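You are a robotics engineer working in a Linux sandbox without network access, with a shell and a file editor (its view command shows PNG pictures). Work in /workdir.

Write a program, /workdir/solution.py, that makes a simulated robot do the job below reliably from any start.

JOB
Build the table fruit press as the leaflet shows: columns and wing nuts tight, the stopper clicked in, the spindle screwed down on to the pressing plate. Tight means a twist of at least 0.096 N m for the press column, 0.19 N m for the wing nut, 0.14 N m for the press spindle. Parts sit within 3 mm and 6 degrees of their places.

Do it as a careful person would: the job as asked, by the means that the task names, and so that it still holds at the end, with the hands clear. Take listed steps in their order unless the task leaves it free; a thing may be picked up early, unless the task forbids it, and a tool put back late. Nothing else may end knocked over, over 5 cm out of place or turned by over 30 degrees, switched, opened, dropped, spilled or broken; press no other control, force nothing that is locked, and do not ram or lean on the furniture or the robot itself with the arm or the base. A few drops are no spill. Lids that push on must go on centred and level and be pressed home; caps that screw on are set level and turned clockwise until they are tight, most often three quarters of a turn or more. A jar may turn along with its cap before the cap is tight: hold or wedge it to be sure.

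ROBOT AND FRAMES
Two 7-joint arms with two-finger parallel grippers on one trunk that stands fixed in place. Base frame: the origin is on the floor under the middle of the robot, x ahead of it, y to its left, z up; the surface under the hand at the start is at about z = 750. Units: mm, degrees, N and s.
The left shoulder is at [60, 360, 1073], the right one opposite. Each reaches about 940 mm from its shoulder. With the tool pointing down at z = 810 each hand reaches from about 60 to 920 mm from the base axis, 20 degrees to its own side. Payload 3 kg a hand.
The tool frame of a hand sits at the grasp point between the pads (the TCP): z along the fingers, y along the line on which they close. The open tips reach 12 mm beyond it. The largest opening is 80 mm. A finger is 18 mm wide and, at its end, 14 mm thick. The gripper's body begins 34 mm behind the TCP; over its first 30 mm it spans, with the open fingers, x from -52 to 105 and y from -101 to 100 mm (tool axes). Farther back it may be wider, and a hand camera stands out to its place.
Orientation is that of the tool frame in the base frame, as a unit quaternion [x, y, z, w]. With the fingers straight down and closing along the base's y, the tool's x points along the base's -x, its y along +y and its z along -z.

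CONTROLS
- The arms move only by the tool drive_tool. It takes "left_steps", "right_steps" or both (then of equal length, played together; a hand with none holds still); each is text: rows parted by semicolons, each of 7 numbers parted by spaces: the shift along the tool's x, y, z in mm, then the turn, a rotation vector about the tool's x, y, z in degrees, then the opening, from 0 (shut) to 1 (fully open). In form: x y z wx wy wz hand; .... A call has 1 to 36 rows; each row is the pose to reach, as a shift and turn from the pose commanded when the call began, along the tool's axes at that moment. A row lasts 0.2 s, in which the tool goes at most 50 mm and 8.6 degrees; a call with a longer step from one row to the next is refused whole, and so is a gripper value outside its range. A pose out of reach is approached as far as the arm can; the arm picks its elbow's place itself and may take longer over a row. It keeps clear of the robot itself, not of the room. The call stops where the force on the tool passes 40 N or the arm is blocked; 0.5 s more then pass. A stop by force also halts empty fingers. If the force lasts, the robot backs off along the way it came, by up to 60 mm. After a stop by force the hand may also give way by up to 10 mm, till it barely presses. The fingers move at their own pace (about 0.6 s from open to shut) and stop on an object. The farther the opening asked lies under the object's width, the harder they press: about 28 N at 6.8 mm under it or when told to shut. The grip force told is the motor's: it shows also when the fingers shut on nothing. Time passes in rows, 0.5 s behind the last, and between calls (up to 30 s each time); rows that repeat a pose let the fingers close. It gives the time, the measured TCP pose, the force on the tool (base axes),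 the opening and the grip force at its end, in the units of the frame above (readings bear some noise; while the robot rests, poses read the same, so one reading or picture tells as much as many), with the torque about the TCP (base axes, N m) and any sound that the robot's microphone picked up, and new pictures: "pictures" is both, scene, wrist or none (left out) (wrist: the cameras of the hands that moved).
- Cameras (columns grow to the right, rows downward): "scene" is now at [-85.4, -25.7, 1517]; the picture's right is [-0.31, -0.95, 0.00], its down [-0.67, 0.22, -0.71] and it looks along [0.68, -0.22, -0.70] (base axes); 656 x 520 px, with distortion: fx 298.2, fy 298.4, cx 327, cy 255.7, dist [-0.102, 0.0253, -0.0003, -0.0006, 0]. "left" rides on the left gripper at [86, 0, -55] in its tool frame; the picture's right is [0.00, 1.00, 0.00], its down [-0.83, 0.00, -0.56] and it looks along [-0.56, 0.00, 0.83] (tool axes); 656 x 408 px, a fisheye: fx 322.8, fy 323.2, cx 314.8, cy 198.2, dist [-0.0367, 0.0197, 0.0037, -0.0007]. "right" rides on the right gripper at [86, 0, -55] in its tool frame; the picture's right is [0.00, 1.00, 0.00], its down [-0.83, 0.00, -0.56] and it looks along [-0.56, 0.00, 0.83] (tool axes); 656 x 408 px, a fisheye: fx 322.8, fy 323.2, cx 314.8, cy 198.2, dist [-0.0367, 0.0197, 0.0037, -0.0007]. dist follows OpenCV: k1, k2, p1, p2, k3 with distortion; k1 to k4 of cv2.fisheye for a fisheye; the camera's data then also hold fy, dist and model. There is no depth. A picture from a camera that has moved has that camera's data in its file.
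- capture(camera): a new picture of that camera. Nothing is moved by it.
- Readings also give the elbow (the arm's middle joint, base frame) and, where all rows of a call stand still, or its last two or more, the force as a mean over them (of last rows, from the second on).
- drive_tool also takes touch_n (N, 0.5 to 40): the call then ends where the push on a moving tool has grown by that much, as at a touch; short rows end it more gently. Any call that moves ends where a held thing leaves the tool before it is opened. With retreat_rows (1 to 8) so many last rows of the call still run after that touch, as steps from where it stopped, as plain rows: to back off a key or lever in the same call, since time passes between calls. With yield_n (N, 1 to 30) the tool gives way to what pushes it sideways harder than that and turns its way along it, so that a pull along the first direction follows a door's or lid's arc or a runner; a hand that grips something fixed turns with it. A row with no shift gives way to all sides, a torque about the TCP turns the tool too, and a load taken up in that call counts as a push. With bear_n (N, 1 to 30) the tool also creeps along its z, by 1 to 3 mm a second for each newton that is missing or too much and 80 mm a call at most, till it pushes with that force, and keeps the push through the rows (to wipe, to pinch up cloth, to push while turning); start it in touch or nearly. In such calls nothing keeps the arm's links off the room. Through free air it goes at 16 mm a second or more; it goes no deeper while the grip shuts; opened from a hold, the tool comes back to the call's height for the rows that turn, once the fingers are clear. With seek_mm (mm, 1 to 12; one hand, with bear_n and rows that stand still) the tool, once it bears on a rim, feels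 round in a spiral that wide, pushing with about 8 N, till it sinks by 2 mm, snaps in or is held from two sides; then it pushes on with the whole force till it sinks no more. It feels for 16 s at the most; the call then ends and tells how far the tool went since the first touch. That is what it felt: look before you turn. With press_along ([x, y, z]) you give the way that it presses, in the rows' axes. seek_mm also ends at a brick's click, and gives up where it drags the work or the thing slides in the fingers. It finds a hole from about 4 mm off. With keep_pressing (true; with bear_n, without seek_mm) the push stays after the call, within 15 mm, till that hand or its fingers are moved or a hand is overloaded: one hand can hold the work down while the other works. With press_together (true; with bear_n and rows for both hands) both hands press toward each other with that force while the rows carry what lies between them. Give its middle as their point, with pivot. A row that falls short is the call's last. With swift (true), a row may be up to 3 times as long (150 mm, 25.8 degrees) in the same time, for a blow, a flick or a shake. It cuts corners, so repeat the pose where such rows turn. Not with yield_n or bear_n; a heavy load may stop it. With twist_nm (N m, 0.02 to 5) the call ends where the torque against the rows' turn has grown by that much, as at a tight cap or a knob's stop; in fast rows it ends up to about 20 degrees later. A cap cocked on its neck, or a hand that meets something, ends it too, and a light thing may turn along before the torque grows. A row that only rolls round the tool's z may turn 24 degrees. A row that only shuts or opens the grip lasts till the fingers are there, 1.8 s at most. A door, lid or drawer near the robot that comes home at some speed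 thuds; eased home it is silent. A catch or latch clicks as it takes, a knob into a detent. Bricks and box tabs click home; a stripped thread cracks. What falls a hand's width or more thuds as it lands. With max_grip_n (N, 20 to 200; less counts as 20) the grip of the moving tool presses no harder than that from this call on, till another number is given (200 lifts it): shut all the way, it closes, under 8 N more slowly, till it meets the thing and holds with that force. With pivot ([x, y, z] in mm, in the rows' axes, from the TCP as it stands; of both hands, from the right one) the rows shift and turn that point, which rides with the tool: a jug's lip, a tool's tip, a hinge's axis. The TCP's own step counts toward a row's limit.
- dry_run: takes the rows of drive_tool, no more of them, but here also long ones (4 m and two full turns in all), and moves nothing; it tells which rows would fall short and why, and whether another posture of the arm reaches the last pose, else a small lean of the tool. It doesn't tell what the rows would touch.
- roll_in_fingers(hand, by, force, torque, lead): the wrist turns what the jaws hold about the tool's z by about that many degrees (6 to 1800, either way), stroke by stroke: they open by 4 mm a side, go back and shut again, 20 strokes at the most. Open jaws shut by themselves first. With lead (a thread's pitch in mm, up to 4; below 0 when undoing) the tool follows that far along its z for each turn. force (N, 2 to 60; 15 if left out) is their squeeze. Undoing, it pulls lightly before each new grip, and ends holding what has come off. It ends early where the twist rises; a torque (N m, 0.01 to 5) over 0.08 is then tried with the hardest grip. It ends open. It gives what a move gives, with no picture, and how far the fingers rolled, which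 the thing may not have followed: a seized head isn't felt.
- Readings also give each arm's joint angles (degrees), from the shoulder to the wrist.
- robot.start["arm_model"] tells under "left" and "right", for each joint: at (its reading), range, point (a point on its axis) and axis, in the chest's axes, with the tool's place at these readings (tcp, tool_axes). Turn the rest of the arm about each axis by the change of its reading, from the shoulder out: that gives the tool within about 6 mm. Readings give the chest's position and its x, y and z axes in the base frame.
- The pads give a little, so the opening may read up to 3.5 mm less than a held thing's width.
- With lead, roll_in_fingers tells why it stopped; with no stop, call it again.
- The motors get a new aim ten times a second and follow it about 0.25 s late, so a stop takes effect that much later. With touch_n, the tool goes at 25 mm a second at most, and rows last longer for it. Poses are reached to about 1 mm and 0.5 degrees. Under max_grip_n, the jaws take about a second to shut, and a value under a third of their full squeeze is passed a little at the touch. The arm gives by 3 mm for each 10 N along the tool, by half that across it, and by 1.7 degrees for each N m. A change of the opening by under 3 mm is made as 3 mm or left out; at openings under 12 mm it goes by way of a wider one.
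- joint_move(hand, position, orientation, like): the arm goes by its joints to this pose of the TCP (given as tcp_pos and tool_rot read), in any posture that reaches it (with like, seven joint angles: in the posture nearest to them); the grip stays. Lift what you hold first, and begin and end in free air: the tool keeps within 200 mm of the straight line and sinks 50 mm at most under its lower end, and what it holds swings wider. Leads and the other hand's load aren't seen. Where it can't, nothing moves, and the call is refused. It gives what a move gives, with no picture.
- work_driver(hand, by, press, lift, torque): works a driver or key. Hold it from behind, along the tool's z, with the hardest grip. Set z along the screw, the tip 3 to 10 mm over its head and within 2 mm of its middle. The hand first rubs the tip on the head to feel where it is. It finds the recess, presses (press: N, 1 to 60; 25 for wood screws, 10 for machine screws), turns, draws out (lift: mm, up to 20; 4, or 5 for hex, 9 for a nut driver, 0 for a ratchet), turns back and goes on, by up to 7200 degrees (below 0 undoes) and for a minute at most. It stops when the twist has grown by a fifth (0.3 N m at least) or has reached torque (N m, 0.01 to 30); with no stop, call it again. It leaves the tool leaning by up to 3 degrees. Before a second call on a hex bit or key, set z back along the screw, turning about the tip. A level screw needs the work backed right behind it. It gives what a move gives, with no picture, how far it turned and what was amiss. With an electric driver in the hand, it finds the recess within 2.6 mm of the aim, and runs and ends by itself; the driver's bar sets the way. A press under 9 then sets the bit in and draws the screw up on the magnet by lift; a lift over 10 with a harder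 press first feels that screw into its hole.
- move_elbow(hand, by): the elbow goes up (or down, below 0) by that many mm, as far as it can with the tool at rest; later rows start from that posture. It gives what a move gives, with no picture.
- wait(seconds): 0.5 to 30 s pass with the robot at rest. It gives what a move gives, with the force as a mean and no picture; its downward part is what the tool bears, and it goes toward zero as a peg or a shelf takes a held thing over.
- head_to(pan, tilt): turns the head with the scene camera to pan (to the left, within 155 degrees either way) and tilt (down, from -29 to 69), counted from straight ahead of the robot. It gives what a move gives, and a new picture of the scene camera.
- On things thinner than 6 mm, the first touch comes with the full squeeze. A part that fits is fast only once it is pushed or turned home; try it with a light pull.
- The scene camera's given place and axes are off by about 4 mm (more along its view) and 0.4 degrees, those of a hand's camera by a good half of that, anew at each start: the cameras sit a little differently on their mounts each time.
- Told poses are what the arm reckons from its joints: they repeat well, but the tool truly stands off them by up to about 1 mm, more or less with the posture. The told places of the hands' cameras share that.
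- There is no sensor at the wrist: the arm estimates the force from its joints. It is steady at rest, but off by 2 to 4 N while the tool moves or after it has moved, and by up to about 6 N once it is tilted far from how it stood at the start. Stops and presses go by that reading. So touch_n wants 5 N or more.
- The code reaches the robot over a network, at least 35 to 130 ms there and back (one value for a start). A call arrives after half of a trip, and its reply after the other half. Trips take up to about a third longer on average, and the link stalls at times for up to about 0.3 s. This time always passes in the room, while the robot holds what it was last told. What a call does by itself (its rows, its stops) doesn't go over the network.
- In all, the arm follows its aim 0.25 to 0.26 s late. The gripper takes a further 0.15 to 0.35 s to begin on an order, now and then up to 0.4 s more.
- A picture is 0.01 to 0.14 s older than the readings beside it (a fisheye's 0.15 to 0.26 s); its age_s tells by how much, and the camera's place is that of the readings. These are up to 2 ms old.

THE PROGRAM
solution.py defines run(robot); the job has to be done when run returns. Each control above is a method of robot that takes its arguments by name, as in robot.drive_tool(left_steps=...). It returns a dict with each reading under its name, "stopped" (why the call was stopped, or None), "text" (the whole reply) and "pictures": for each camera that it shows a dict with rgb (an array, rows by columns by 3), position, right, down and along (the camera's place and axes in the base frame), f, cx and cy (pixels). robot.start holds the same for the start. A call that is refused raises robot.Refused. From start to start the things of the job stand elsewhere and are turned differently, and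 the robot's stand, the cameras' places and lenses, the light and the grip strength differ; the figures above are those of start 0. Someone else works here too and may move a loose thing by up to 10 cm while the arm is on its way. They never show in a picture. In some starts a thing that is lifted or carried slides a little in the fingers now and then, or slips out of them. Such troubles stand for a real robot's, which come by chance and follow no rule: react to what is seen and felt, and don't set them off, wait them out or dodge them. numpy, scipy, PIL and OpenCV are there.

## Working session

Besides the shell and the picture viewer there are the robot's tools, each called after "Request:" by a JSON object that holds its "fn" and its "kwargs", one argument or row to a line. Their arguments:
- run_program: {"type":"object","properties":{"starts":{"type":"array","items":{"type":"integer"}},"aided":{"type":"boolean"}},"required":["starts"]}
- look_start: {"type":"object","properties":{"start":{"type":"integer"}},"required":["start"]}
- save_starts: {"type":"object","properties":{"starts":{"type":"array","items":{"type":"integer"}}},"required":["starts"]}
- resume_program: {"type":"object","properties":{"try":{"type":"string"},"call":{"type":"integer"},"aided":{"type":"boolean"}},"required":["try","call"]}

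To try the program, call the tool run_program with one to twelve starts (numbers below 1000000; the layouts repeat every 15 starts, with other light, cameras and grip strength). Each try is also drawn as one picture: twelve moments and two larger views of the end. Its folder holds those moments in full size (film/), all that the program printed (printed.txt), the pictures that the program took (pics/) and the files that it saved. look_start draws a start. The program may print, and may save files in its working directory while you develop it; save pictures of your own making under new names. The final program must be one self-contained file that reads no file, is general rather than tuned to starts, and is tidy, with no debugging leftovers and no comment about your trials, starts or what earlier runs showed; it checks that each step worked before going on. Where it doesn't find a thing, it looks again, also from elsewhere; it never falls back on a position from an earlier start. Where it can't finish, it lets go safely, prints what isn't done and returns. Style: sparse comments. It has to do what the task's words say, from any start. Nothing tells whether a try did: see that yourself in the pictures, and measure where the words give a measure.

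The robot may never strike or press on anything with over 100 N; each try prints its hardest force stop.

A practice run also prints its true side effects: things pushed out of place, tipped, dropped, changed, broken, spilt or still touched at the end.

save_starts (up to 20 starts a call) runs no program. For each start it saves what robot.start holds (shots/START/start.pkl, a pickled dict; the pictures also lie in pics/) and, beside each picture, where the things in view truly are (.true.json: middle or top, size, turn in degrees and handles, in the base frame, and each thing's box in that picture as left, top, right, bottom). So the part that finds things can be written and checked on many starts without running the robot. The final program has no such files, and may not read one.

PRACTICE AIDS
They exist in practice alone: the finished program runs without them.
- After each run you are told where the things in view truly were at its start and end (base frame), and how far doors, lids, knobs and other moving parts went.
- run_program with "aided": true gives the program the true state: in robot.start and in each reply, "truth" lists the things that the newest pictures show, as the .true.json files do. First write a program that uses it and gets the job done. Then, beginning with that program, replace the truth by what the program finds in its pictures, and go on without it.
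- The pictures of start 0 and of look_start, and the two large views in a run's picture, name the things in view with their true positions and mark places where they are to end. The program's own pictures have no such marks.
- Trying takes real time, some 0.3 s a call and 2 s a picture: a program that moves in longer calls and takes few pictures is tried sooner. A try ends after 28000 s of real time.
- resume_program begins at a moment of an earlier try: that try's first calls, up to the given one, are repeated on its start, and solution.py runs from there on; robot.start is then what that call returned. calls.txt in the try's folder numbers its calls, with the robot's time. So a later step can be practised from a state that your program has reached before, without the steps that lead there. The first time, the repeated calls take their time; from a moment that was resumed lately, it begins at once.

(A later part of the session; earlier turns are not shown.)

```bash
cd /workdir; ls; ls src dev; wc -l src/*
```

```text
build.sh
dev
m_left.png
m_right.png
m_scene.png
pics
runs
shots
solution.py
src
start0
v.png
v2.png
v3.png
dev:
cal.pkl
calib_try.py
camlib.py
dimfit.py
dl.py
expB.py
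expC_body.py
expD_body.py
lib0.py
sol.py
src_ctx4
surv.py
t1.py
t10.py
t11.py
t12.py
t13.py
t14.py
t15.py
t2.py
t3.py
t4.py
t5.py
t6.py
t7.py
t8.py
t9.py
world1.pkl
world11.pkl
world12.pkl
world13.pkl
world2.pkl
world3.pkl
world5.pkl
world6.pkl
world7.pkl
world9.pkl

src:
10_motion.py
20_shapes.py
30_vision.py
35_world.py
40_plan.py
50_job.py
  247 src/10_motion.py
  126 src/20_shapes.py
  294 src/30_vision.py
  198 src/35_world.py
  244 src/40_plan.py
  392 src/50_job.py
 1501 total
```

```bash
cd /workdir; cat build.sh; cat src/00*.py src/10_motion.py
```

```text
#!/bin/sh
cd /workdir; cat src/[0-9]*.py > dev/sol.py
"""Builds the table fruit press in the order of its leaflet."""
import collections
import functools
import itertools

import cv2
import numpy as np
from scipy.ndimage import gaussian_filter1d
from scipy.spatial.transform import Rotation

X, Y, Z = np.eye(3)
DOWN = np.diag([-1.0, 1.0, -1.0])
norm = np.linalg.norm


class Trouble(Exception):
    """A step went wrong and may be tried again after a new look."""


class Dropped(Trouble):
    """The part left the fingers."""


# ---------------------------------------------------------------- geometry

def turn(axis, degrees):
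    return Rotation.from_rotvec(np.multiply(axis, degrees), degrees=True).as_matrix()


def rotvec(matrix):
    return Rotation.from_matrix(matrix).as_rotvec(degrees=True)


def dot(a, b):
    return (a * b).sum(-1)


def unit(vectors):
    return vectors / np.maximum(norm(vectors, axis=-1, keepdims=True), 1e-9)


def frame(at=(0, 0, 0), rot=np.eye(3)):
    pose = np.eye(4)
    pose[:3, :3], pose[:3, 3] = rot, at
    return pose


def inverse(pose):
    return frame(-pose[:3, :3].T @ pose[:3, 3], pose[:3, :3].T)


def carry(pose, points):
    """Points given in a pose's frame, or in that of each of many poses."""
    if pose.ndim > 2:
        return points @ pose[:, :3, :3].transpose(0, 2, 1) + pose[:, None, :3, 3]
    return np.asarray(points, float) @ pose[:3, :3].T + pose[:3, 3]


def nudge(change):
    return frame(change[:3], turn(change[3:], 1))


def spun(pose, axis, degrees, about=(0, 0, 0)):
    """A pose turned about a line that is given in its own frame."""
    return pose @ frame(about, turn(axis, degrees)) @ frame(np.negative(about))


def moved(pose, shift):
    return frame(pose[:3, 3] + shift, pose[:3, :3])


def at_height(pose, z):
    return moved(pose, (z - pose[2, 3]) * Z)


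def heading(degrees):
    return turn(Z, degrees)[:, 0]


def bearing(vector):
    return np.degrees(np.arctan2(vector[1], vector[0]))


def wrap(degrees, period=360):
    return (degrees + period / 2) % period - period / 2


def between(a, b):
    """The shortest rotation from direction a to direction b, as a rotation vector."""
    axis = np.cross(a, b)
    return axis * np.degrees(np.arctan2(norm(axis), np.dot(a, b))) / max(norm(axis), 1e-12)


def tilt(pose):
    return norm(between(pose[:3, 2], Z))


def upright(at, yaw):
    return frame(at, turn(Z, yaw) @ DOWN)


# ---------------------------------------------------------------- arms

class Arm:
    """One arm. Rows count from the commanded pose, so that pose is tracked as `aim`.

    `load` is the part in the fingers, `hold` its pose in the tool's frame, `lens` the camera's mounting error.
    """

    def __init__(self, robot, side):
        self.robot, self.side = robot, side
        model = robot.start['arm_model'][side]
        self.shoulder = np.add(model['point'][0], robot.start['chest position'])
        self.mid_roll = np.sign(model['axis'][6][2]) * np.mean(model['range'][6])
        self.load = self.hold = self.grasp = None
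        self.lens, self.clicked = np.eye(4), False
        self.read(robot.start)
        self.aim, self.opening = self.pose, self.gap

    def read(self, reply):
        side = self.side
        self.pose = frame(reply[side + '_tcp_pos'], Rotation.from_quat(reply[side + '_tool_rot']).as_matrix())
        self.gap = reply[side + '_finger_gap']
        self.swivel = reply[side + '_joint angles'][2]
        self.stopped = reply['stopped'] or ''
        self.clicked |= any(sound in str(reply.get('heard')) for sound in ('snap', 'click'))

    def view(self):
        return View(self.robot.capture(camera=self.side)['pictures'][self.side], self.lens, self.gap)

    def posture(self, poses):
        """With the elbow up: the wrist's distance, its outward bend, its roll from the middle, and points in the arm."""
        x, y, z, at = np.moveaxis(poses[..., :3, :], -1, 0)
        hub = at - 207 * z - self.shoulder
        wrist = hub - 88 * unit(hub - dot(hub, z)[..., None] * z)
        far, out = norm(wrist, axis=-1), unit(wrist * [1, 1, 0])

        def sloping(angle):
            return out * np.cos(angle)[..., None] + Z * np.sin(angle)[..., None]

        slope = np.arcsin(wrist[..., 2] / far) - np.arccos(np.clip((far ** 2 + 393 ** 2 - 327 ** 2) / (786 * far), -1, 1))
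        bend = np.degrees(np.arcsin(dot(z, sloping(slope + np.radians(78)))))
        forearm = sloping(np.maximum(slope - np.radians(12), np.arctan2(z[..., 2], dot(z, out)) + np.radians(15)))
        roll = wrap(np.degrees(np.arctan2(-dot(forearm, y), -dot(forearm, x))) - self.mid_roll)
        points = np.stack([hub + 60 * z, hub, wrist, wrist - 110 * sloping(slope), wrist - 220 * sloping(slope)], -2)
        return far, bend, roll, points + self.shoulder

    def in_reach(self, pose):
        return moved(pose, 1.1 * max(0, self.posture(pose)[0] - 713) * unit((self.shoulder - pose[:3, 3]) * [1, 1, 0]))

    def split(self, pose):
        """Place, lean and yaw of a pose, the yaw wound as the wrist has to wind it."""
        lean = between(-Z, pose[:3, 2])
        yaw = bearing(-(turn(lean, 1).T @ pose[:3, 0]))
        wound = bearing(pose[:3, 3] - self.shoulder) + self.mid_roll + self.posture(pose)[2]
        return np.r_[pose[:3, 3], lean, wound + wrap(yaw - wound)]

    def steps(self, start, goals, step, degrees):
        poses, old = [], self.split(start)
        for goal in goals:
            new = self.split(goal)
            change = new - old
            count = max(1, int(np.ceil(max(norm(change[:3]) / step, norm(change[3:]) / degrees) - 1e-6)))
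            states = [old + change * k / count for k in range(1, count + 1)]
            poses += [frame(state[:3], turn(state[3:6], 1) @ turn(Z, state[6]) @ DOWN) for state in states]
            old = new
        return poses

    def rows(self, poses, openings):
        lines, spin = [], np.zeros(3)
        for pose, opening in zip(poses, openings):
            step = inverse(self.aim) @ pose
            short = rotvec(step[:3, :3])
            spin = min(short, short * (1 - 360 / max(norm(short), 1e-9)), key=lambda v: norm(v - spin))
            lines.append(' '.join('%.3f' % v for v in (*step[:3, 3], *spin, np.clip(opening / 80, 0, 1))))
        return {self.side + '_steps': ';'.join(lines)}

    def can_pass(self, goals):
        poses = self.steps(self.aim, goals, 200, 40)
        try:
            return 'fall short' not in self.robot.dry_run(**self.rows(poses, [self.opening] * len(poses)))['text']
        except self.robot.Refused:
            return True

    def check_load(self):
        if self.load and self.opening == 0 and ('left the tool' in self.stopped or self.gap < 0.4 * self.grasp.width):
            raise Dropped('it left the fingers')

    def drive(self, poses, openings, **options):
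        """Plays rows; tells whether the last one was reached."""
        if len(poses) > 36:
            return self.drive(poses[:30], openings[:30], **options) and self.drive(poses[30:], openings[30:], **options)
        self.read(self.robot.drive_tool(**self.rows(poses, openings), **options))
        self.opening = openings[-1]
        miss = inverse(poses[-1]) @ self.pose
        reached = not self.stopped and norm(miss[:3, 3]) < 4 and norm(rotvec(miss[:3, :3])) < 4
        if 'on the row' in self.stopped and 'touch_n' in options:
            start, way = self.aim[:3, 3], unit(poses[-1][:3, 3] - self.aim[:3, 3])
            self.aim = moved(self.aim, way * dot(self.pose[:3, 3] - start, way))
        else:
            self.aim = poses[-1] if reached else self.pose
        self.check_load()
        return reached

    def move(self, goal, step=20, rest=0, **options):
        poses = self.steps(self.aim, [goal], step, 8) + [goal] * rest
        return self.drive(poses, [self.opening] * len(poses), **options)

    def shift(self, by, **options):
        return self.move(moved(self.aim, by), **options)

    def feel(self, by, newtons=6):
        """A guarded straight move; tells whether it touched."""
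        return not self.shift(by, step=4.5, touch_n=newtons)

    def settle(self, goal, point=(0, 0, 0), within=0.3):
        """Takes out the tracking error of a point that rides with the tool."""
        for _ in range(3):
            miss = carry(goal, point) - carry(self.pose, point)
            if norm(miss * [1, 1, 0.5]) < within:
                break
            self.shift(0.8 * miss)

    def fingers(self, opening):
        self.drive([self.aim] * 2, [opening] * 2)

    def bear(self, newtons, **options):
        along = [float(v) for v in self.aim[:3, :3].T @ -Z]
        still = self.rows([self.aim] * 4, [self.opening] * 4)
        self.read(self.robot.drive_tool(**still, bear_n=newtons, press_along=along, **options))
        self.aim = self.pose if self.stopped else at_height(self.aim, self.pose[2, 3] - 0.3 * newtons)
        self.check_load()

    def rolled(self, start, degrees, sink, rate):
        """Rows that turn about the tool's own axis, clockwise from above when it points down."""
        count = int(np.ceil(abs(degrees) / rate))
        return [start @ frame(Z * sink * k / count, turn(Z, degrees * k / count)) for k in range(1, count + 1)]

    def tighten(self, degrees, torque, lead):
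        self.read(self.robot.roll_in_fingers(hand=self.side, by=degrees, force=20, torque=torque, lead=lead))
        self.aim, self.opening = self.pose, self.gap
        return 'twist' in self.stopped

    def raise_elbow(self):
        if abs(self.swivel) > 35:
            self.read(self.robot.move_elbow(hand=self.side, by=300))
            self.aim = self.posecat: 'src/00*.py': No such file or directory
```

```bash
cd /workdir; cat src/20_shapes.py src/30_vision.py
```

```text
# ---------------------------------------------------------------- shapes

def prism(outline, low, high, pose=np.eye(4), smooth=False, hollow=False, seen=True, hard=True):
    """A convex solid: its face planes and points along its edges.

    An edge point is a row of place, direction, two face normals, sharpness and length.
    """
    ring = np.c_[np.array(outline, float), np.zeros(len(outline))]
    sides = np.roll(ring, -1, 0) - ring
    normals = np.cross(sides, Z) / norm(sides, axis=1)[:, None]
    facing = -normals if hollow else normals
    spacing = 3 if seen else 8
    rows = []

    def edge(start, way, one, two, sharp, bulge=False):
        count = max(1, round(norm(way) / spacing))
        for k in range(count):
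            point, along = start + way * (k + 0.5) / count, way / norm(way)
            if bulge:
                point[:2] *= norm(start[:2]) / norm(point[:2])
                along = np.cross(Z, point) / norm(point[:2])
            rows.append([*point, *along, *one, *two, sharp, norm(way) / count])

    for k, corner in enumerate(ring):
        edge(corner + low * Z, sides[k], facing[k], -Z, True, smooth)
        edge(corner + high * Z, sides[k], facing[k], Z, True, smooth)
        if not hollow:
            edge(corner + low * Z, (high - low) * Z, facing[k - 1], facing[k], not smooth)
    edges = np.array(rows)
    edges[:, :12] = (edges[:, :12].reshape(-1, 3) @ pose[:3, :3].T).reshape(-1, 12)
    edges[:, :3] += pose[:3, 3]
    planes = np.r_[np.c_[normals, -(normals * ring).sum(1)], [[0, 0, -1, low], [0, 0, 1, -high]]]
    planes = planes[np.arange(18) % len(planes)] @ inverse(pose)
    return dict(edges=edges, planes=planes, seen=seen, hard=hard and not hollow)


def block(x0, x1, y0, y1, z0, z1, pose=np.eye(4), **how):
    return prism([(x0, y0), (x1, y0), (x1, y1), (x0, y1)], z0, z1, pose, **how)


def rod(radius, low, high, x=0, y=0, rot=np.eye(3), z=0, **how):
    outline = [radius * heading(a)[:2] for a in np.arange(16) * 22.5]
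    return prism(outline, low, high, frame((x, y, z), rot), smooth=True, **how)


def tube(inner, outer, low, high):
    """A ring: round edges for the eye, straight pieces for what it hides and blocks."""
    a, b = heading(-15)[:2], heading(15)[:2]
    pieces = [prism([inner * 1.04 * a, outer * a, outer * b, inner * 1.04 * b], low, high,
                    frame(rot=turn(Z, 30 * k)), seen=False) for k in range(12)]
    return [rod(outer, low, high, hard=False), rod(inner, low, high, hollow=True), *pieces]


class Shape:
    def __init__(self, *solids):
        hard = [solid for solid in solids if solid['hard']]
        self.edges = np.concatenate([solid['edges'] for solid in solids if solid['seen']] or [np.zeros((0, 14))])
        self.planes = np.array([solid['planes'] for solid in hard])
        self.pieces = [solid['edges'][:, :3] for solid in hard]
        self.points = np.concatenate(self.pieces)
        self.middle = (self.points.min(0) + self.points.max(0)) / 2
        self.radius = norm(self.points - self.middle, axis=1).max()


class Thing:
    def __init__(self, shape, pose):
        self.shape, self.pose = shape, pose

    @property
    def middle(self):
        return carry(self.pose, self.shape.middle)


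# Sizes are those of the kit. Parts have their origin at the foot, with z up as they are mounted.
SIDEWAYS = turn(X, 90)
POCKETS = [frame(50 * heading(36 * k), turn(Z, 36 * k)) for k in range(10)]
SLOTS = [frame((x, 188 + 46 * k, 4)) for k in range(5) for x in (-78, -22)]
WING = [(7, 1.5), (19.4, 13), (18.7, 20.4), (12, 20.2), (7, 9)]

BASE = Shape(
    *tube(82, 85, 18, 40), *tube(42, 59.6, 24, 40), rod(82, 18, 24, seen=False),
    *[block(-4.6, 4.6, -11.6, 11.6, 24, 40, pocket, hollow=True) for pocket in POCKETS],
    *[block(-69.7, 69.7, y - 13.5, y + 13.5, 0, 17.6) for y in (-105, 105)],
    *[block(-15.4, 15.4, y - 18.5, y + 18.5, 17.6, 35.4) for y in (-102.6, 102.6)],
    *[rod(3.8, 35.4, 49.5, 0, y) for y in (-105, 105)],
    rod(10, 23, 24.5, -71), rod(5.3, 24, 24.5, -71, hollow=True))
BOARD = Shape(
    block(-140, 190, -410, 410, -12, 0),
    block(-102, -78, -202, -178, 0, 12.3), rod(5, 0, 12.3, -90, -190, hollow=True),
    block(-33.3, 3.3, -323.3, -286.7, 0, 26), rod(6.2, 0, 26, -15, -305, hollow=True),
    *[rod(3.5, 0, 8, x, y) for x, y in ((-90, -270), (-90, -340), (-15, -190), (50, -190))],
    *[block(135, 165, y - 5, y + 5, 0, 10) for y in (-50, 50)],
    *[block(x - 6, x + 6, y - 14.7, y + 14.7, 0, 8.7) for x in (-77, 77) for y in (-105, 105)],
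    *[block(-49.5, 49.5, y - 6, y + 6, 0, 8.7) for y in (-127, 127)],
    block(-89.6, -10.4, 170, 390, 0, 17.5),
    *[block(-4.8, 4.8, -12, 12, 0, 13.5, slot, hollow=True) for slot in SLOTS])
LABEL = Shape(block(-133, -111, -55, 55, 0, 0.3))
TABLE = Shape(block(0, 825, -618, 618, -5, 0))
LEAFLET = Shape(block(0, 4, -210, 210, 3, 301, frame(rot=turn(Y, 29))))

STOPPER = Shape(rod(4.7, 0, 7), rod(7.7, 7, 25), rod(9, 25, 38.4))
COLUMN = Shape(rod(8, 0, 97), rod(4, 97, 127))
SLAT = Shape(block(-4.3, 4.3, -11.5, 11.5, 0, 84.5))
HOOP = Shape(rod(58.2, 0, 18.8, hard=False), rod(46.4, 16, 18.8, hollow=True), *tube(46.4, 60, 0, 18.8)[2:],
             block(58.2, 77, -6.6, 6.6, 0, 19), block(-77, -58.2, -6.6, 6.6, 0, 19))
PLATE = Shape(rod(40.5, 0, 12), rod(14, 12, 98.5))
BAR = Shape(block(-15, 15, -120, 120, 0, 18), rod(13, 18, 22), rod(6.5, 0, 22, hollow=True),
            *[rod(4.5, 0, 18, 0, y, hollow=True) for y in (-105, 105)])
NUT = Shape(rod(8.3, 0, 10.1), rod(4, 0, 10.1, hollow=True),
            *[prism(WING, -1.75, 1.75, frame(rot=turn(Z, a) @ SIDEWAYS)) for a in (0, 180)])
SPINDLE = Shape(rod(5, 0, 60), rod(10, 60, 79.5), rod(4.8, -41, 41, rot=turn(Y, 90), z=71.7))

FINGER = Shape(block(-9, 9, 0, 14, -7, 12, seen=False),
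               prism([(0, -7), (14, -7), (26, -25), (26, -34), (8, -34)][::-1], -10, 10,
                     frame(rot=np.array([Y, Z, X]).T), seen=False))
PAD = Shape(block(-8.7, 8.7, 0, 9.3, -6.3, 8.8), block(8.6, 8.7, 9.3, 14.2, -6, 9))
PAD.edges = PAD.edges[(PAD.edges[:, 1] > 2) & ((PAD.edges[:, 1] < 9) | (PAD.edges[:, 0] > 8.65) & (PAD.edges[:, 5] > 0.9))]
PALM = Shape(block(-22, 22, -102, 102, -100, -33, seen=False), block(-54, -22, -20, 20, -86, -43, seen=False))
CAMERA = Shape(block(70, 110, -17, 17, -84, -45, seen=False), block(22, 70, -15, 15, -100, -72, seen=False))
LENS = frame((86, 0, -55), np.array([[0, -0.8265, -0.563], [1, 0, 0], [0, -0.563, 0.8265]]))


def fingers(gap):
    return [frame(gap / 2 * y, np.array([X, y, Z])) for y in (Y, -Y)]


# ---------------------------------------------------------------- pictures

BINS = 8


def pierced(points, eye, planes):
    """Which lines of sight from the points to the eye pass through one of the solids."""
    if not len(planes) or not len(points):
        return np.zeros(len(points), bool)
    flat = planes.reshape(-1, 4).astype(np.float32)
    near = (points.astype(np.float32) @ flat[:, :3].T + flat[:, 3] + 0.5).reshape(len(points), *planes.shape[:2])
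    far = (flat[:, :3] @ eye.astype(np.float32) + flat[:, 3] + 0.5).reshape(planes.shape[:2])
    crossing = near / (near - far + 1e-9)
    enter = np.where(near > 0, np.where(far < 0, crossing, 2), 0).max(2)
    leave = np.where(far > 0, crossing, 1).min(2)
    return (enter < leave).any(1)


class View:
    """A picture from a hand's camera, with the edges in it."""

    def __init__(self, picture, correction=np.eye(4), gap=None):
        self.rgb = picture['rgb'].astype(np.float32)
        self.focal = np.array([picture['f'], picture.get('fy', picture['f'])])
        self.centre = np.array([picture['cx'], picture['cy']])
        self.dist = picture['dist']
        self.fisheye = picture.get('model') == 'fisheye'
        axes = Rotation.from_matrix(np.array([picture[k] for k in ('right', 'down', 'along')]).T).as_matrix()
        self.told = frame(picture['position'], axes)
        self.pose = self.told @ correction
        self.gap, self.hand = gap, []
        if gap is not None:
            tool = self.told @ inverse(LENS)
            self.hand = [Thing(PALM, tool)] + [Thing(FINGER, tool @ finger) for finger in fingers(gap - 1)]
        self.hidden = self.strange = self.gaps = self.maps = None

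    @property
    def eye(self):
        return self.pose[:3, 3]

    def pixels(self, local):
        x, y, z = local[..., 0], local[..., 1], local[..., 2]
        k, r = self.dist, np.hypot(x, y) + 1e-9
        if self.fisheye:
            angle = np.minimum(np.arctan2(r, z), 1.5)
            s = angle * angle
            bent = angle * (1 + s * (k[0] + s * (k[1] + s * (k[2] + s * k[3]))))
        else:
            slope = np.minimum(r / np.maximum(z, 1e-6), 2)
            s = slope * slope
            bent = slope * (1 + s * (k[0] + s * (k[1] + s * k[4])))
        return local[..., :2] * (bent / r)[..., None] * self.focal + self.centre

    def project(self, points):
        return self.pixels((points - self.eye) @ self.pose[:3, :3])

    def inside(self, uv, border=5):
        size = np.array(self.rgb.shape[1::-1])
        return ((uv > border) & (uv < size - 1 - border)).all(-1) & (norm(uv - self.centre, axis=-1) < 345 - border)

    def cell(self, uv):
        return (np.clip(uv[..., 1] + 0.5, 0, self.rgb.shape[0] - 1).astype(int),
                np.clip(uv[..., 0] + 0.5, 0, self.rgb.shape[1] - 1).astype(int))

    def shows(self, point):
        uv = self.project(point)
        return self.inside(uv, 12) and not self.hidden[self.cell(uv)]

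    def blockers(self, things, at, radius):
        """The planes of the solids that may stand between the camera and a ball."""
        found = [np.zeros((0, 18, 4))]
        for thing in things + self.hand:
            planes = thing.shape.planes @ inverse(thing.pose)
            ends = planes @ np.array([[*at, 1], [*self.eye, 1]]).T
            steps = np.linspace(0, 1, 25)
            distance = (ends[..., :1] * (1 - steps) + ends[..., 1:] * steps).max(1)
            found.append(planes[(distance < radius * (1 - steps) + norm(at - self.eye) / 48).any(1)])
        return np.concatenate(found)

    def outline(self, shape, pose, blockers=None, most=None):
        """The visible edge points of a shape: places, directions and lengths."""
        edges = shape.edges
        eye = carry(inverse(pose), self.eye)
        sight = eye - edges[:, :3]
        one, two = (sight * edges[:, 6:9]).sum(1) > 0, (sight * edges[:, 9:12]).sum(1) > 0
        edges = edges[(one != two) | (one & (edges[:, 12] > 0))]
        stride = -(-len(edges) // most) if most and len(edges) else 1
        edges = edges[::stride]
        points = carry(pose, edges[:, :3])
        keep = self.inside(self.project(points))
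        if blockers is not None:
            keep[keep] = ~pierced(points[keep], self.eye, np.r_[shape.planes @ inverse(pose), blockers])
        return points[keep], edges[keep, 3:6] @ pose[:3, :3].T, edges[keep, 13] * stride

    def across(self, points, directions):
        """Pixels of edge points, the unit normals there, and pixels to the millimetre along the edge."""
        uv = self.project(points)
        along = (self.project(points + 0.1 * directions) - uv) * 10
        scale = norm(along, axis=-1) + 1e-9
        return uv, along[..., ::-1] * [-1, 1] / scale[..., None], scale

    def trace(self, uv, normals, reach):
        """How far along each normal the picture has its edge, and how clear that edge is."""
        steps = np.arange(-reach - 2, reach + 2.1, 0.5)
        profile = 0
        for side in (-1, 0, 1):
            grid = uv[:, None] + normals[:, None] * steps[:, None] + side * (normals[:, ::-1] * [-1, 1])[:, None]
            profile = profile + cv2.remap(self.rgb, grid.astype(np.float32), None, cv2.INTER_LINEAR) / 3
        slope = norm(gaussian_filter1d(profile, 1.4, axis=1, order=1), axis=2)
        contrast = slope / (profile.mean((1, 2))[:, None] + 40)
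        peak = (slope[:, 1:-1] >= slope[:, :-2]) & (slope[:, 1:-1] > slope[:, 2:]) & (abs(steps[1:-1]) <= reach)
        worth = peak * np.sqrt(contrast[:, 1:-1]) * np.exp(-(steps[1:-1] / reach) ** 2)
        rows, best = np.arange(len(uv)), worth.argmax(1) + 1
        a, b, c = slope[rows, best - 1], slope[rows, best], slope[rows, best + 1]
        offset = steps[best] + 0.5 * np.clip((a - c) / (2 * (a - 2 * b + c) - 1e-9), -1, 1)
        return offset, np.clip(contrast[rows, best] / 0.03 - 0.35, 0, 1) * (worth.max(1) > 0)

    def edges(self):
        """Edge pixels by direction."""
        soft = cv2.GaussianBlur(self.rgb, (0, 0), 0.8)
        gx, gy = (cv2.Sobel(soft, cv2.CV_32F, *order, scale=0.125) for order in ((1, 0), (0, 1)))
        xx, yy, xy = (gx * gx).sum(2), (gy * gy).sum(2), (gx * gy).sum(2)
        angle = 0.5 * np.arctan2(2 * xy, xx - yy)
        size = np.sqrt((xx + yy + np.hypot(xx - yy, 2 * xy)) / 2) / (cv2.blur(soft.mean(2), (5, 5)) + 40)
        low = max(0.022, 3.2 * np.percentile(size, 35))
        thin = cv2.Canny((1000 * size * np.cos(angle)).astype(np.int16), (1000 * size * np.sin(angle)).astype(np.int16),
                         1000 * low, 1700 * low, L2gradient=True) > 0
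        return [thin & (abs(wrap(np.degrees(angle) - 180 * k / BINS, 180)) < 19) for k in range(BINS)]

    @staticmethod
    def bin(normals):
        return np.round(np.arctan2(normals[..., 1], normals[..., 0]) * BINS / np.pi).astype(int) % BINS

    def cover(self, things, grow=3):
        """The pixels that the things take up."""
        mask = np.zeros(self.rgb.shape[:2], np.uint8)
        for thing in things:
            for piece in thing.shape.pieces:
                points = carry(thing.pose, piece)
                uv = self.project(points[(points - self.eye) @ self.pose[:3, 2] > -5])
                if len(uv):
                    cv2.fillConvexPoly(mask, cv2.convexHull(np.round(uv).astype(np.int32)), 1)
        return cv2.dilate(mask, np.ones((2 * grow + 1,) * 2, np.uint8)) > 0

    def explain(self, things):
        """Keeps the edges that the known things do not account for."""
        known = np.zeros((BINS, *self.rgb.shape[:2]), np.uint8)
        for thing in things:
            points, directions, _ = self.outline(thing.shape, thing.pose)
            bins = self.bin(self.across(points, directions)[1])
            for step in np.linspace(-1.5, 1.5, 5):
                known[(bins, *self.cell(self.project(points + step * directions)))] = 1
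        known = known | np.roll(known, 1, 0) | np.roll(known, -1, 0)
        self.hidden = self.cover(self.hand + [thing for thing in things if thing.shape in (LABEL, LEAFLET)])
        self.strange = np.array([edges & ~self.hidden & (cv2.dilate(mask, np.ones((5, 5), np.uint8)) == 0)
                                 for edges, mask in zip(self.edges, known)])
        gaps = np.array([cv2.distanceTransform((~edges).astype(np.uint8), cv2.DIST_L2, 3) for edges in self.strange])
        self.gaps, self.maps = np.minimum(8 * gaps + 0.5, 255).astype(np.uint8), {}

    def support(self, blur):
        """By direction, how much nearer each pixel is to an unexplained edge than chance has it, in percent."""
        blur = 1.4 ** max(0, round(np.log(blur) / np.log(1.4)))
        if blur not in self.maps:
            near = np.round(100 * np.exp(-0.5 * (np.arange(256) / 8 / blur) ** 2)).astype(np.int8)[self.gaps]
            self.maps[blur] = near - cv2.GaussianBlur(near.mean(0, np.float32), (0, 0), 3 + blur).astype(np.int8)
        return self.maps[blur]


def fit(shape, pose, views, things, spread, pivot=None, reaches=(6, 4, 3, 2, 2), lens_spread=None, most=300):
    """Moves a shape till its edges lie on those in the pictures.

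    `spread` is how far it may be off, in mm and degrees about the axes of `pivot`. With `lens_spread`
    the views' common mounting error is found along with it.
    """
    pivot = frame(carry(pose, shape.middle)) if pivot is None else pivot
    prior = 1 / np.maximum(np.r_[spread, np.zeros(6) if lens_spread is None else lens_spread], 1e-4) ** 2
    blockers = [view.blockers(things, carry(pose, shape.middle), shape.radius + 5) for view in views]
    change = np.zeros(12)
    if lens_spread is not None:
        lens = inverse(views[0].told) @ views[0].pose
        change[6:] = [*lens[:3, 3], *rotvec(lens[:3, :3])]
    found = pose
    for reach in reaches:
        slopes, offsets, weights = [np.zeros((0, 12))], [[]], [[]]
        outlines = [(view, 1, view.outline(shape, found, planes, most)) for view, planes in zip(views, blockers)]
        if lens_spread is not None:
            outlines += [(view, 0, view.outline(PAD, view.told @ inverse(LENS) @ finger))
                         for view in views for finger in fingers(view.gap)]
        for view, free, (points, directions, lengths) in outlines:
            if not len(points):
                continue
            uv, normals, scale = view.across(points, directions)
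            offset, clear = view.trace(uv, normals, reach)
            pull = np.stack([((view.project(points + 0.1 * axis) - uv) * normals).sum(1) * 10 for axis in np.eye(3)], 1)
            parts = []
            for sign, about in ((free, pivot @ frame(change[:3])), (-1, view.pose)):
                parts += [sign * pull @ about[:3, :3],
                          sign * np.radians(np.cross(points - about[:3, 3], pull)) @ about[:3, :3]]
            slopes.append(np.hstack(parts))
            offsets.append(offset)
            weights.append(clear * np.minimum(lengths * scale / 5, 1) * (1 if free else 10))
        slopes, offsets, weights = map(np.concatenate, (slopes, offsets, weights))
        step = np.zeros(12)
        for _ in range(5):
            trust = weights / (1 + ((offsets - slopes @ step) / (0.3 * reach)) ** 2) ** 2
            step = np.linalg.solve(slopes.T * trust @ slopes + np.diag(prior), slopes.T * trust @ offsets - prior * change)
        change += step
        found = pivot @ nudge(change[:6]) @ inverse(pivot) @ pose
        if lens_spread is not None:
            for view in views:
                view.pose = view.told @ nudge(change[6:])
    return found


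def agreement(shape, pose, views, things):
    """The share of a shape's visible edges that the pictures confirm."""
    good = shown = 0
    for view in views:
        blockers = view.blockers(things, carry(pose, shape.middle), shape.radius)
        points, directions, lengths = view.outline(shape, pose, blockers, 300)
        if len(points):
            uv, normals, scale = view.across(points, directions)
            good += view.support(1)[(view.bin(normals), *view.cell(uv))] @ (lengths * scale) / 100
            shown += lengths @ scale
    return good / (shown + 40)


def sweep(shape, pose, shifts, views, blur, most=None):
    """How well the pictures bear out a shape at each of the shifts."""
    good, shown = np.zeros(len(shifts)), 40
    for view in views:
        points, directions, lengths = view.outline(shape, pose, np.zeros((0, 18, 4)), most or int(50 + shape.radius))
        if len(points):
            _, normals, scale = view.across(points, directions)
            uv = view.project(points + shifts[:, None])
            support = view.support(blur * view.focal[0] / norm(points - view.eye, axis=1).mean())
            good += (support[(view.bin(normals), *view.cell(uv))] * view.inside(uv)) @ (lengths * scale) / 100
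            shown += lengths @ scale
    return good / shown


def grid(xs, ys):
    return np.stack(np.meshgrid(xs, ys, [0.0], indexing='ij'), -1).reshape(-1, 3)


def slide(shape, poses, shifts, views, blur):
    """The best of the poses, at the best of the shifts."""
    scores = np.array([sweep(shape, pose, shifts, views, blur, 250) for pose in poses])
    pose, shift = np.unravel_index(scores.argmax(), scores.shape)
    return moved(poses[pose], shifts[shift])


def refit(shape, pose, views, things, spread, pivot, rivals, shifts):
    """Fits a shape from where it should be and from the best rival pose. Gives the agreement and the pose."""
    for view in views:
        view.explain(things)
    found = [fit(shape, start, views, things, spread, pivot, (5, 3, 2, 2))
             for start in (pose, slide(shape, rivals, shifts, views, 0.8))]
    scores = [agreement(shape, one, views, things) for one in found]
    best = int(scores[1] > scores[0] + 0.03)
    return scores[best], found[best]


def red_disc(view, height):
    """Where a picture shows a red disc like the press's tray near that height, and how clearly."""
    xs, ys = np.arange(350, 1050, 5), np.arange(-650, 650, 5)
    points = grid(xs, ys) + height * Z
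    uv = view.project(points)
    red, green, blue = view.rgb[view.cell(uv)].T
    shown = view.inside(uv) & ((points - view.eye) @ view.pose[:3, 2] > 0)
    mask = ((red > 1.7 * green + 5) & (red > 1.5 * blue) & shown).reshape(len(xs), len(ys)).astype(np.float32)
    radius = 5 * norm(np.mgrid[-26:27, -26:27], axis=0)
    disc, ring = radius < 85, (radius > 100) & (radius < 130)
    score = cv2.filter2D(mask, -1, disc / disc.sum() - 0.5 * ring / ring.sum())
    return points[score.argmax()], score.max()


def find_fingers(views):
    """Sets the views right, roughly, by where they show the black pads end."""
    side, tip = np.linspace(-5, 8, 6), np.linspace(3, 8, 4)
    dark = np.r_[np.outer(side, Z) + [8.7, 8.5, 0], np.outer(tip, Y) + [8.7, 0, 7.6], np.outer(tip, Y) + [-7.4, 0, -6.3]]
    light = dark + np.repeat([[0, 1.6, 0], [0, 0, 2.4], [-2.6, 0, 0]], [6, 4, 4], 0)
    shifts, score = np.mgrid[-9:9.1:0.75, -9:9.1:0.75, -9:9.1:0.75].reshape(3, -1).T, 0
    for view in views:
        grey = np.log(view.rgb.mean(2) + 10)
        for points, sign in ((light, 1), (dark, -1)):
            points = points + view.gap / 2 * Y
            local = carry(inverse(LENS), np.r_[points, points * [1, -1, 1]])
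            score = score + sign * grey[view.cell(view.pixels(local - shifts[:, None]))].sum(1)
    for view in views:
        view.pose = view.told @ frame(shifts[np.argmax(score)])
```

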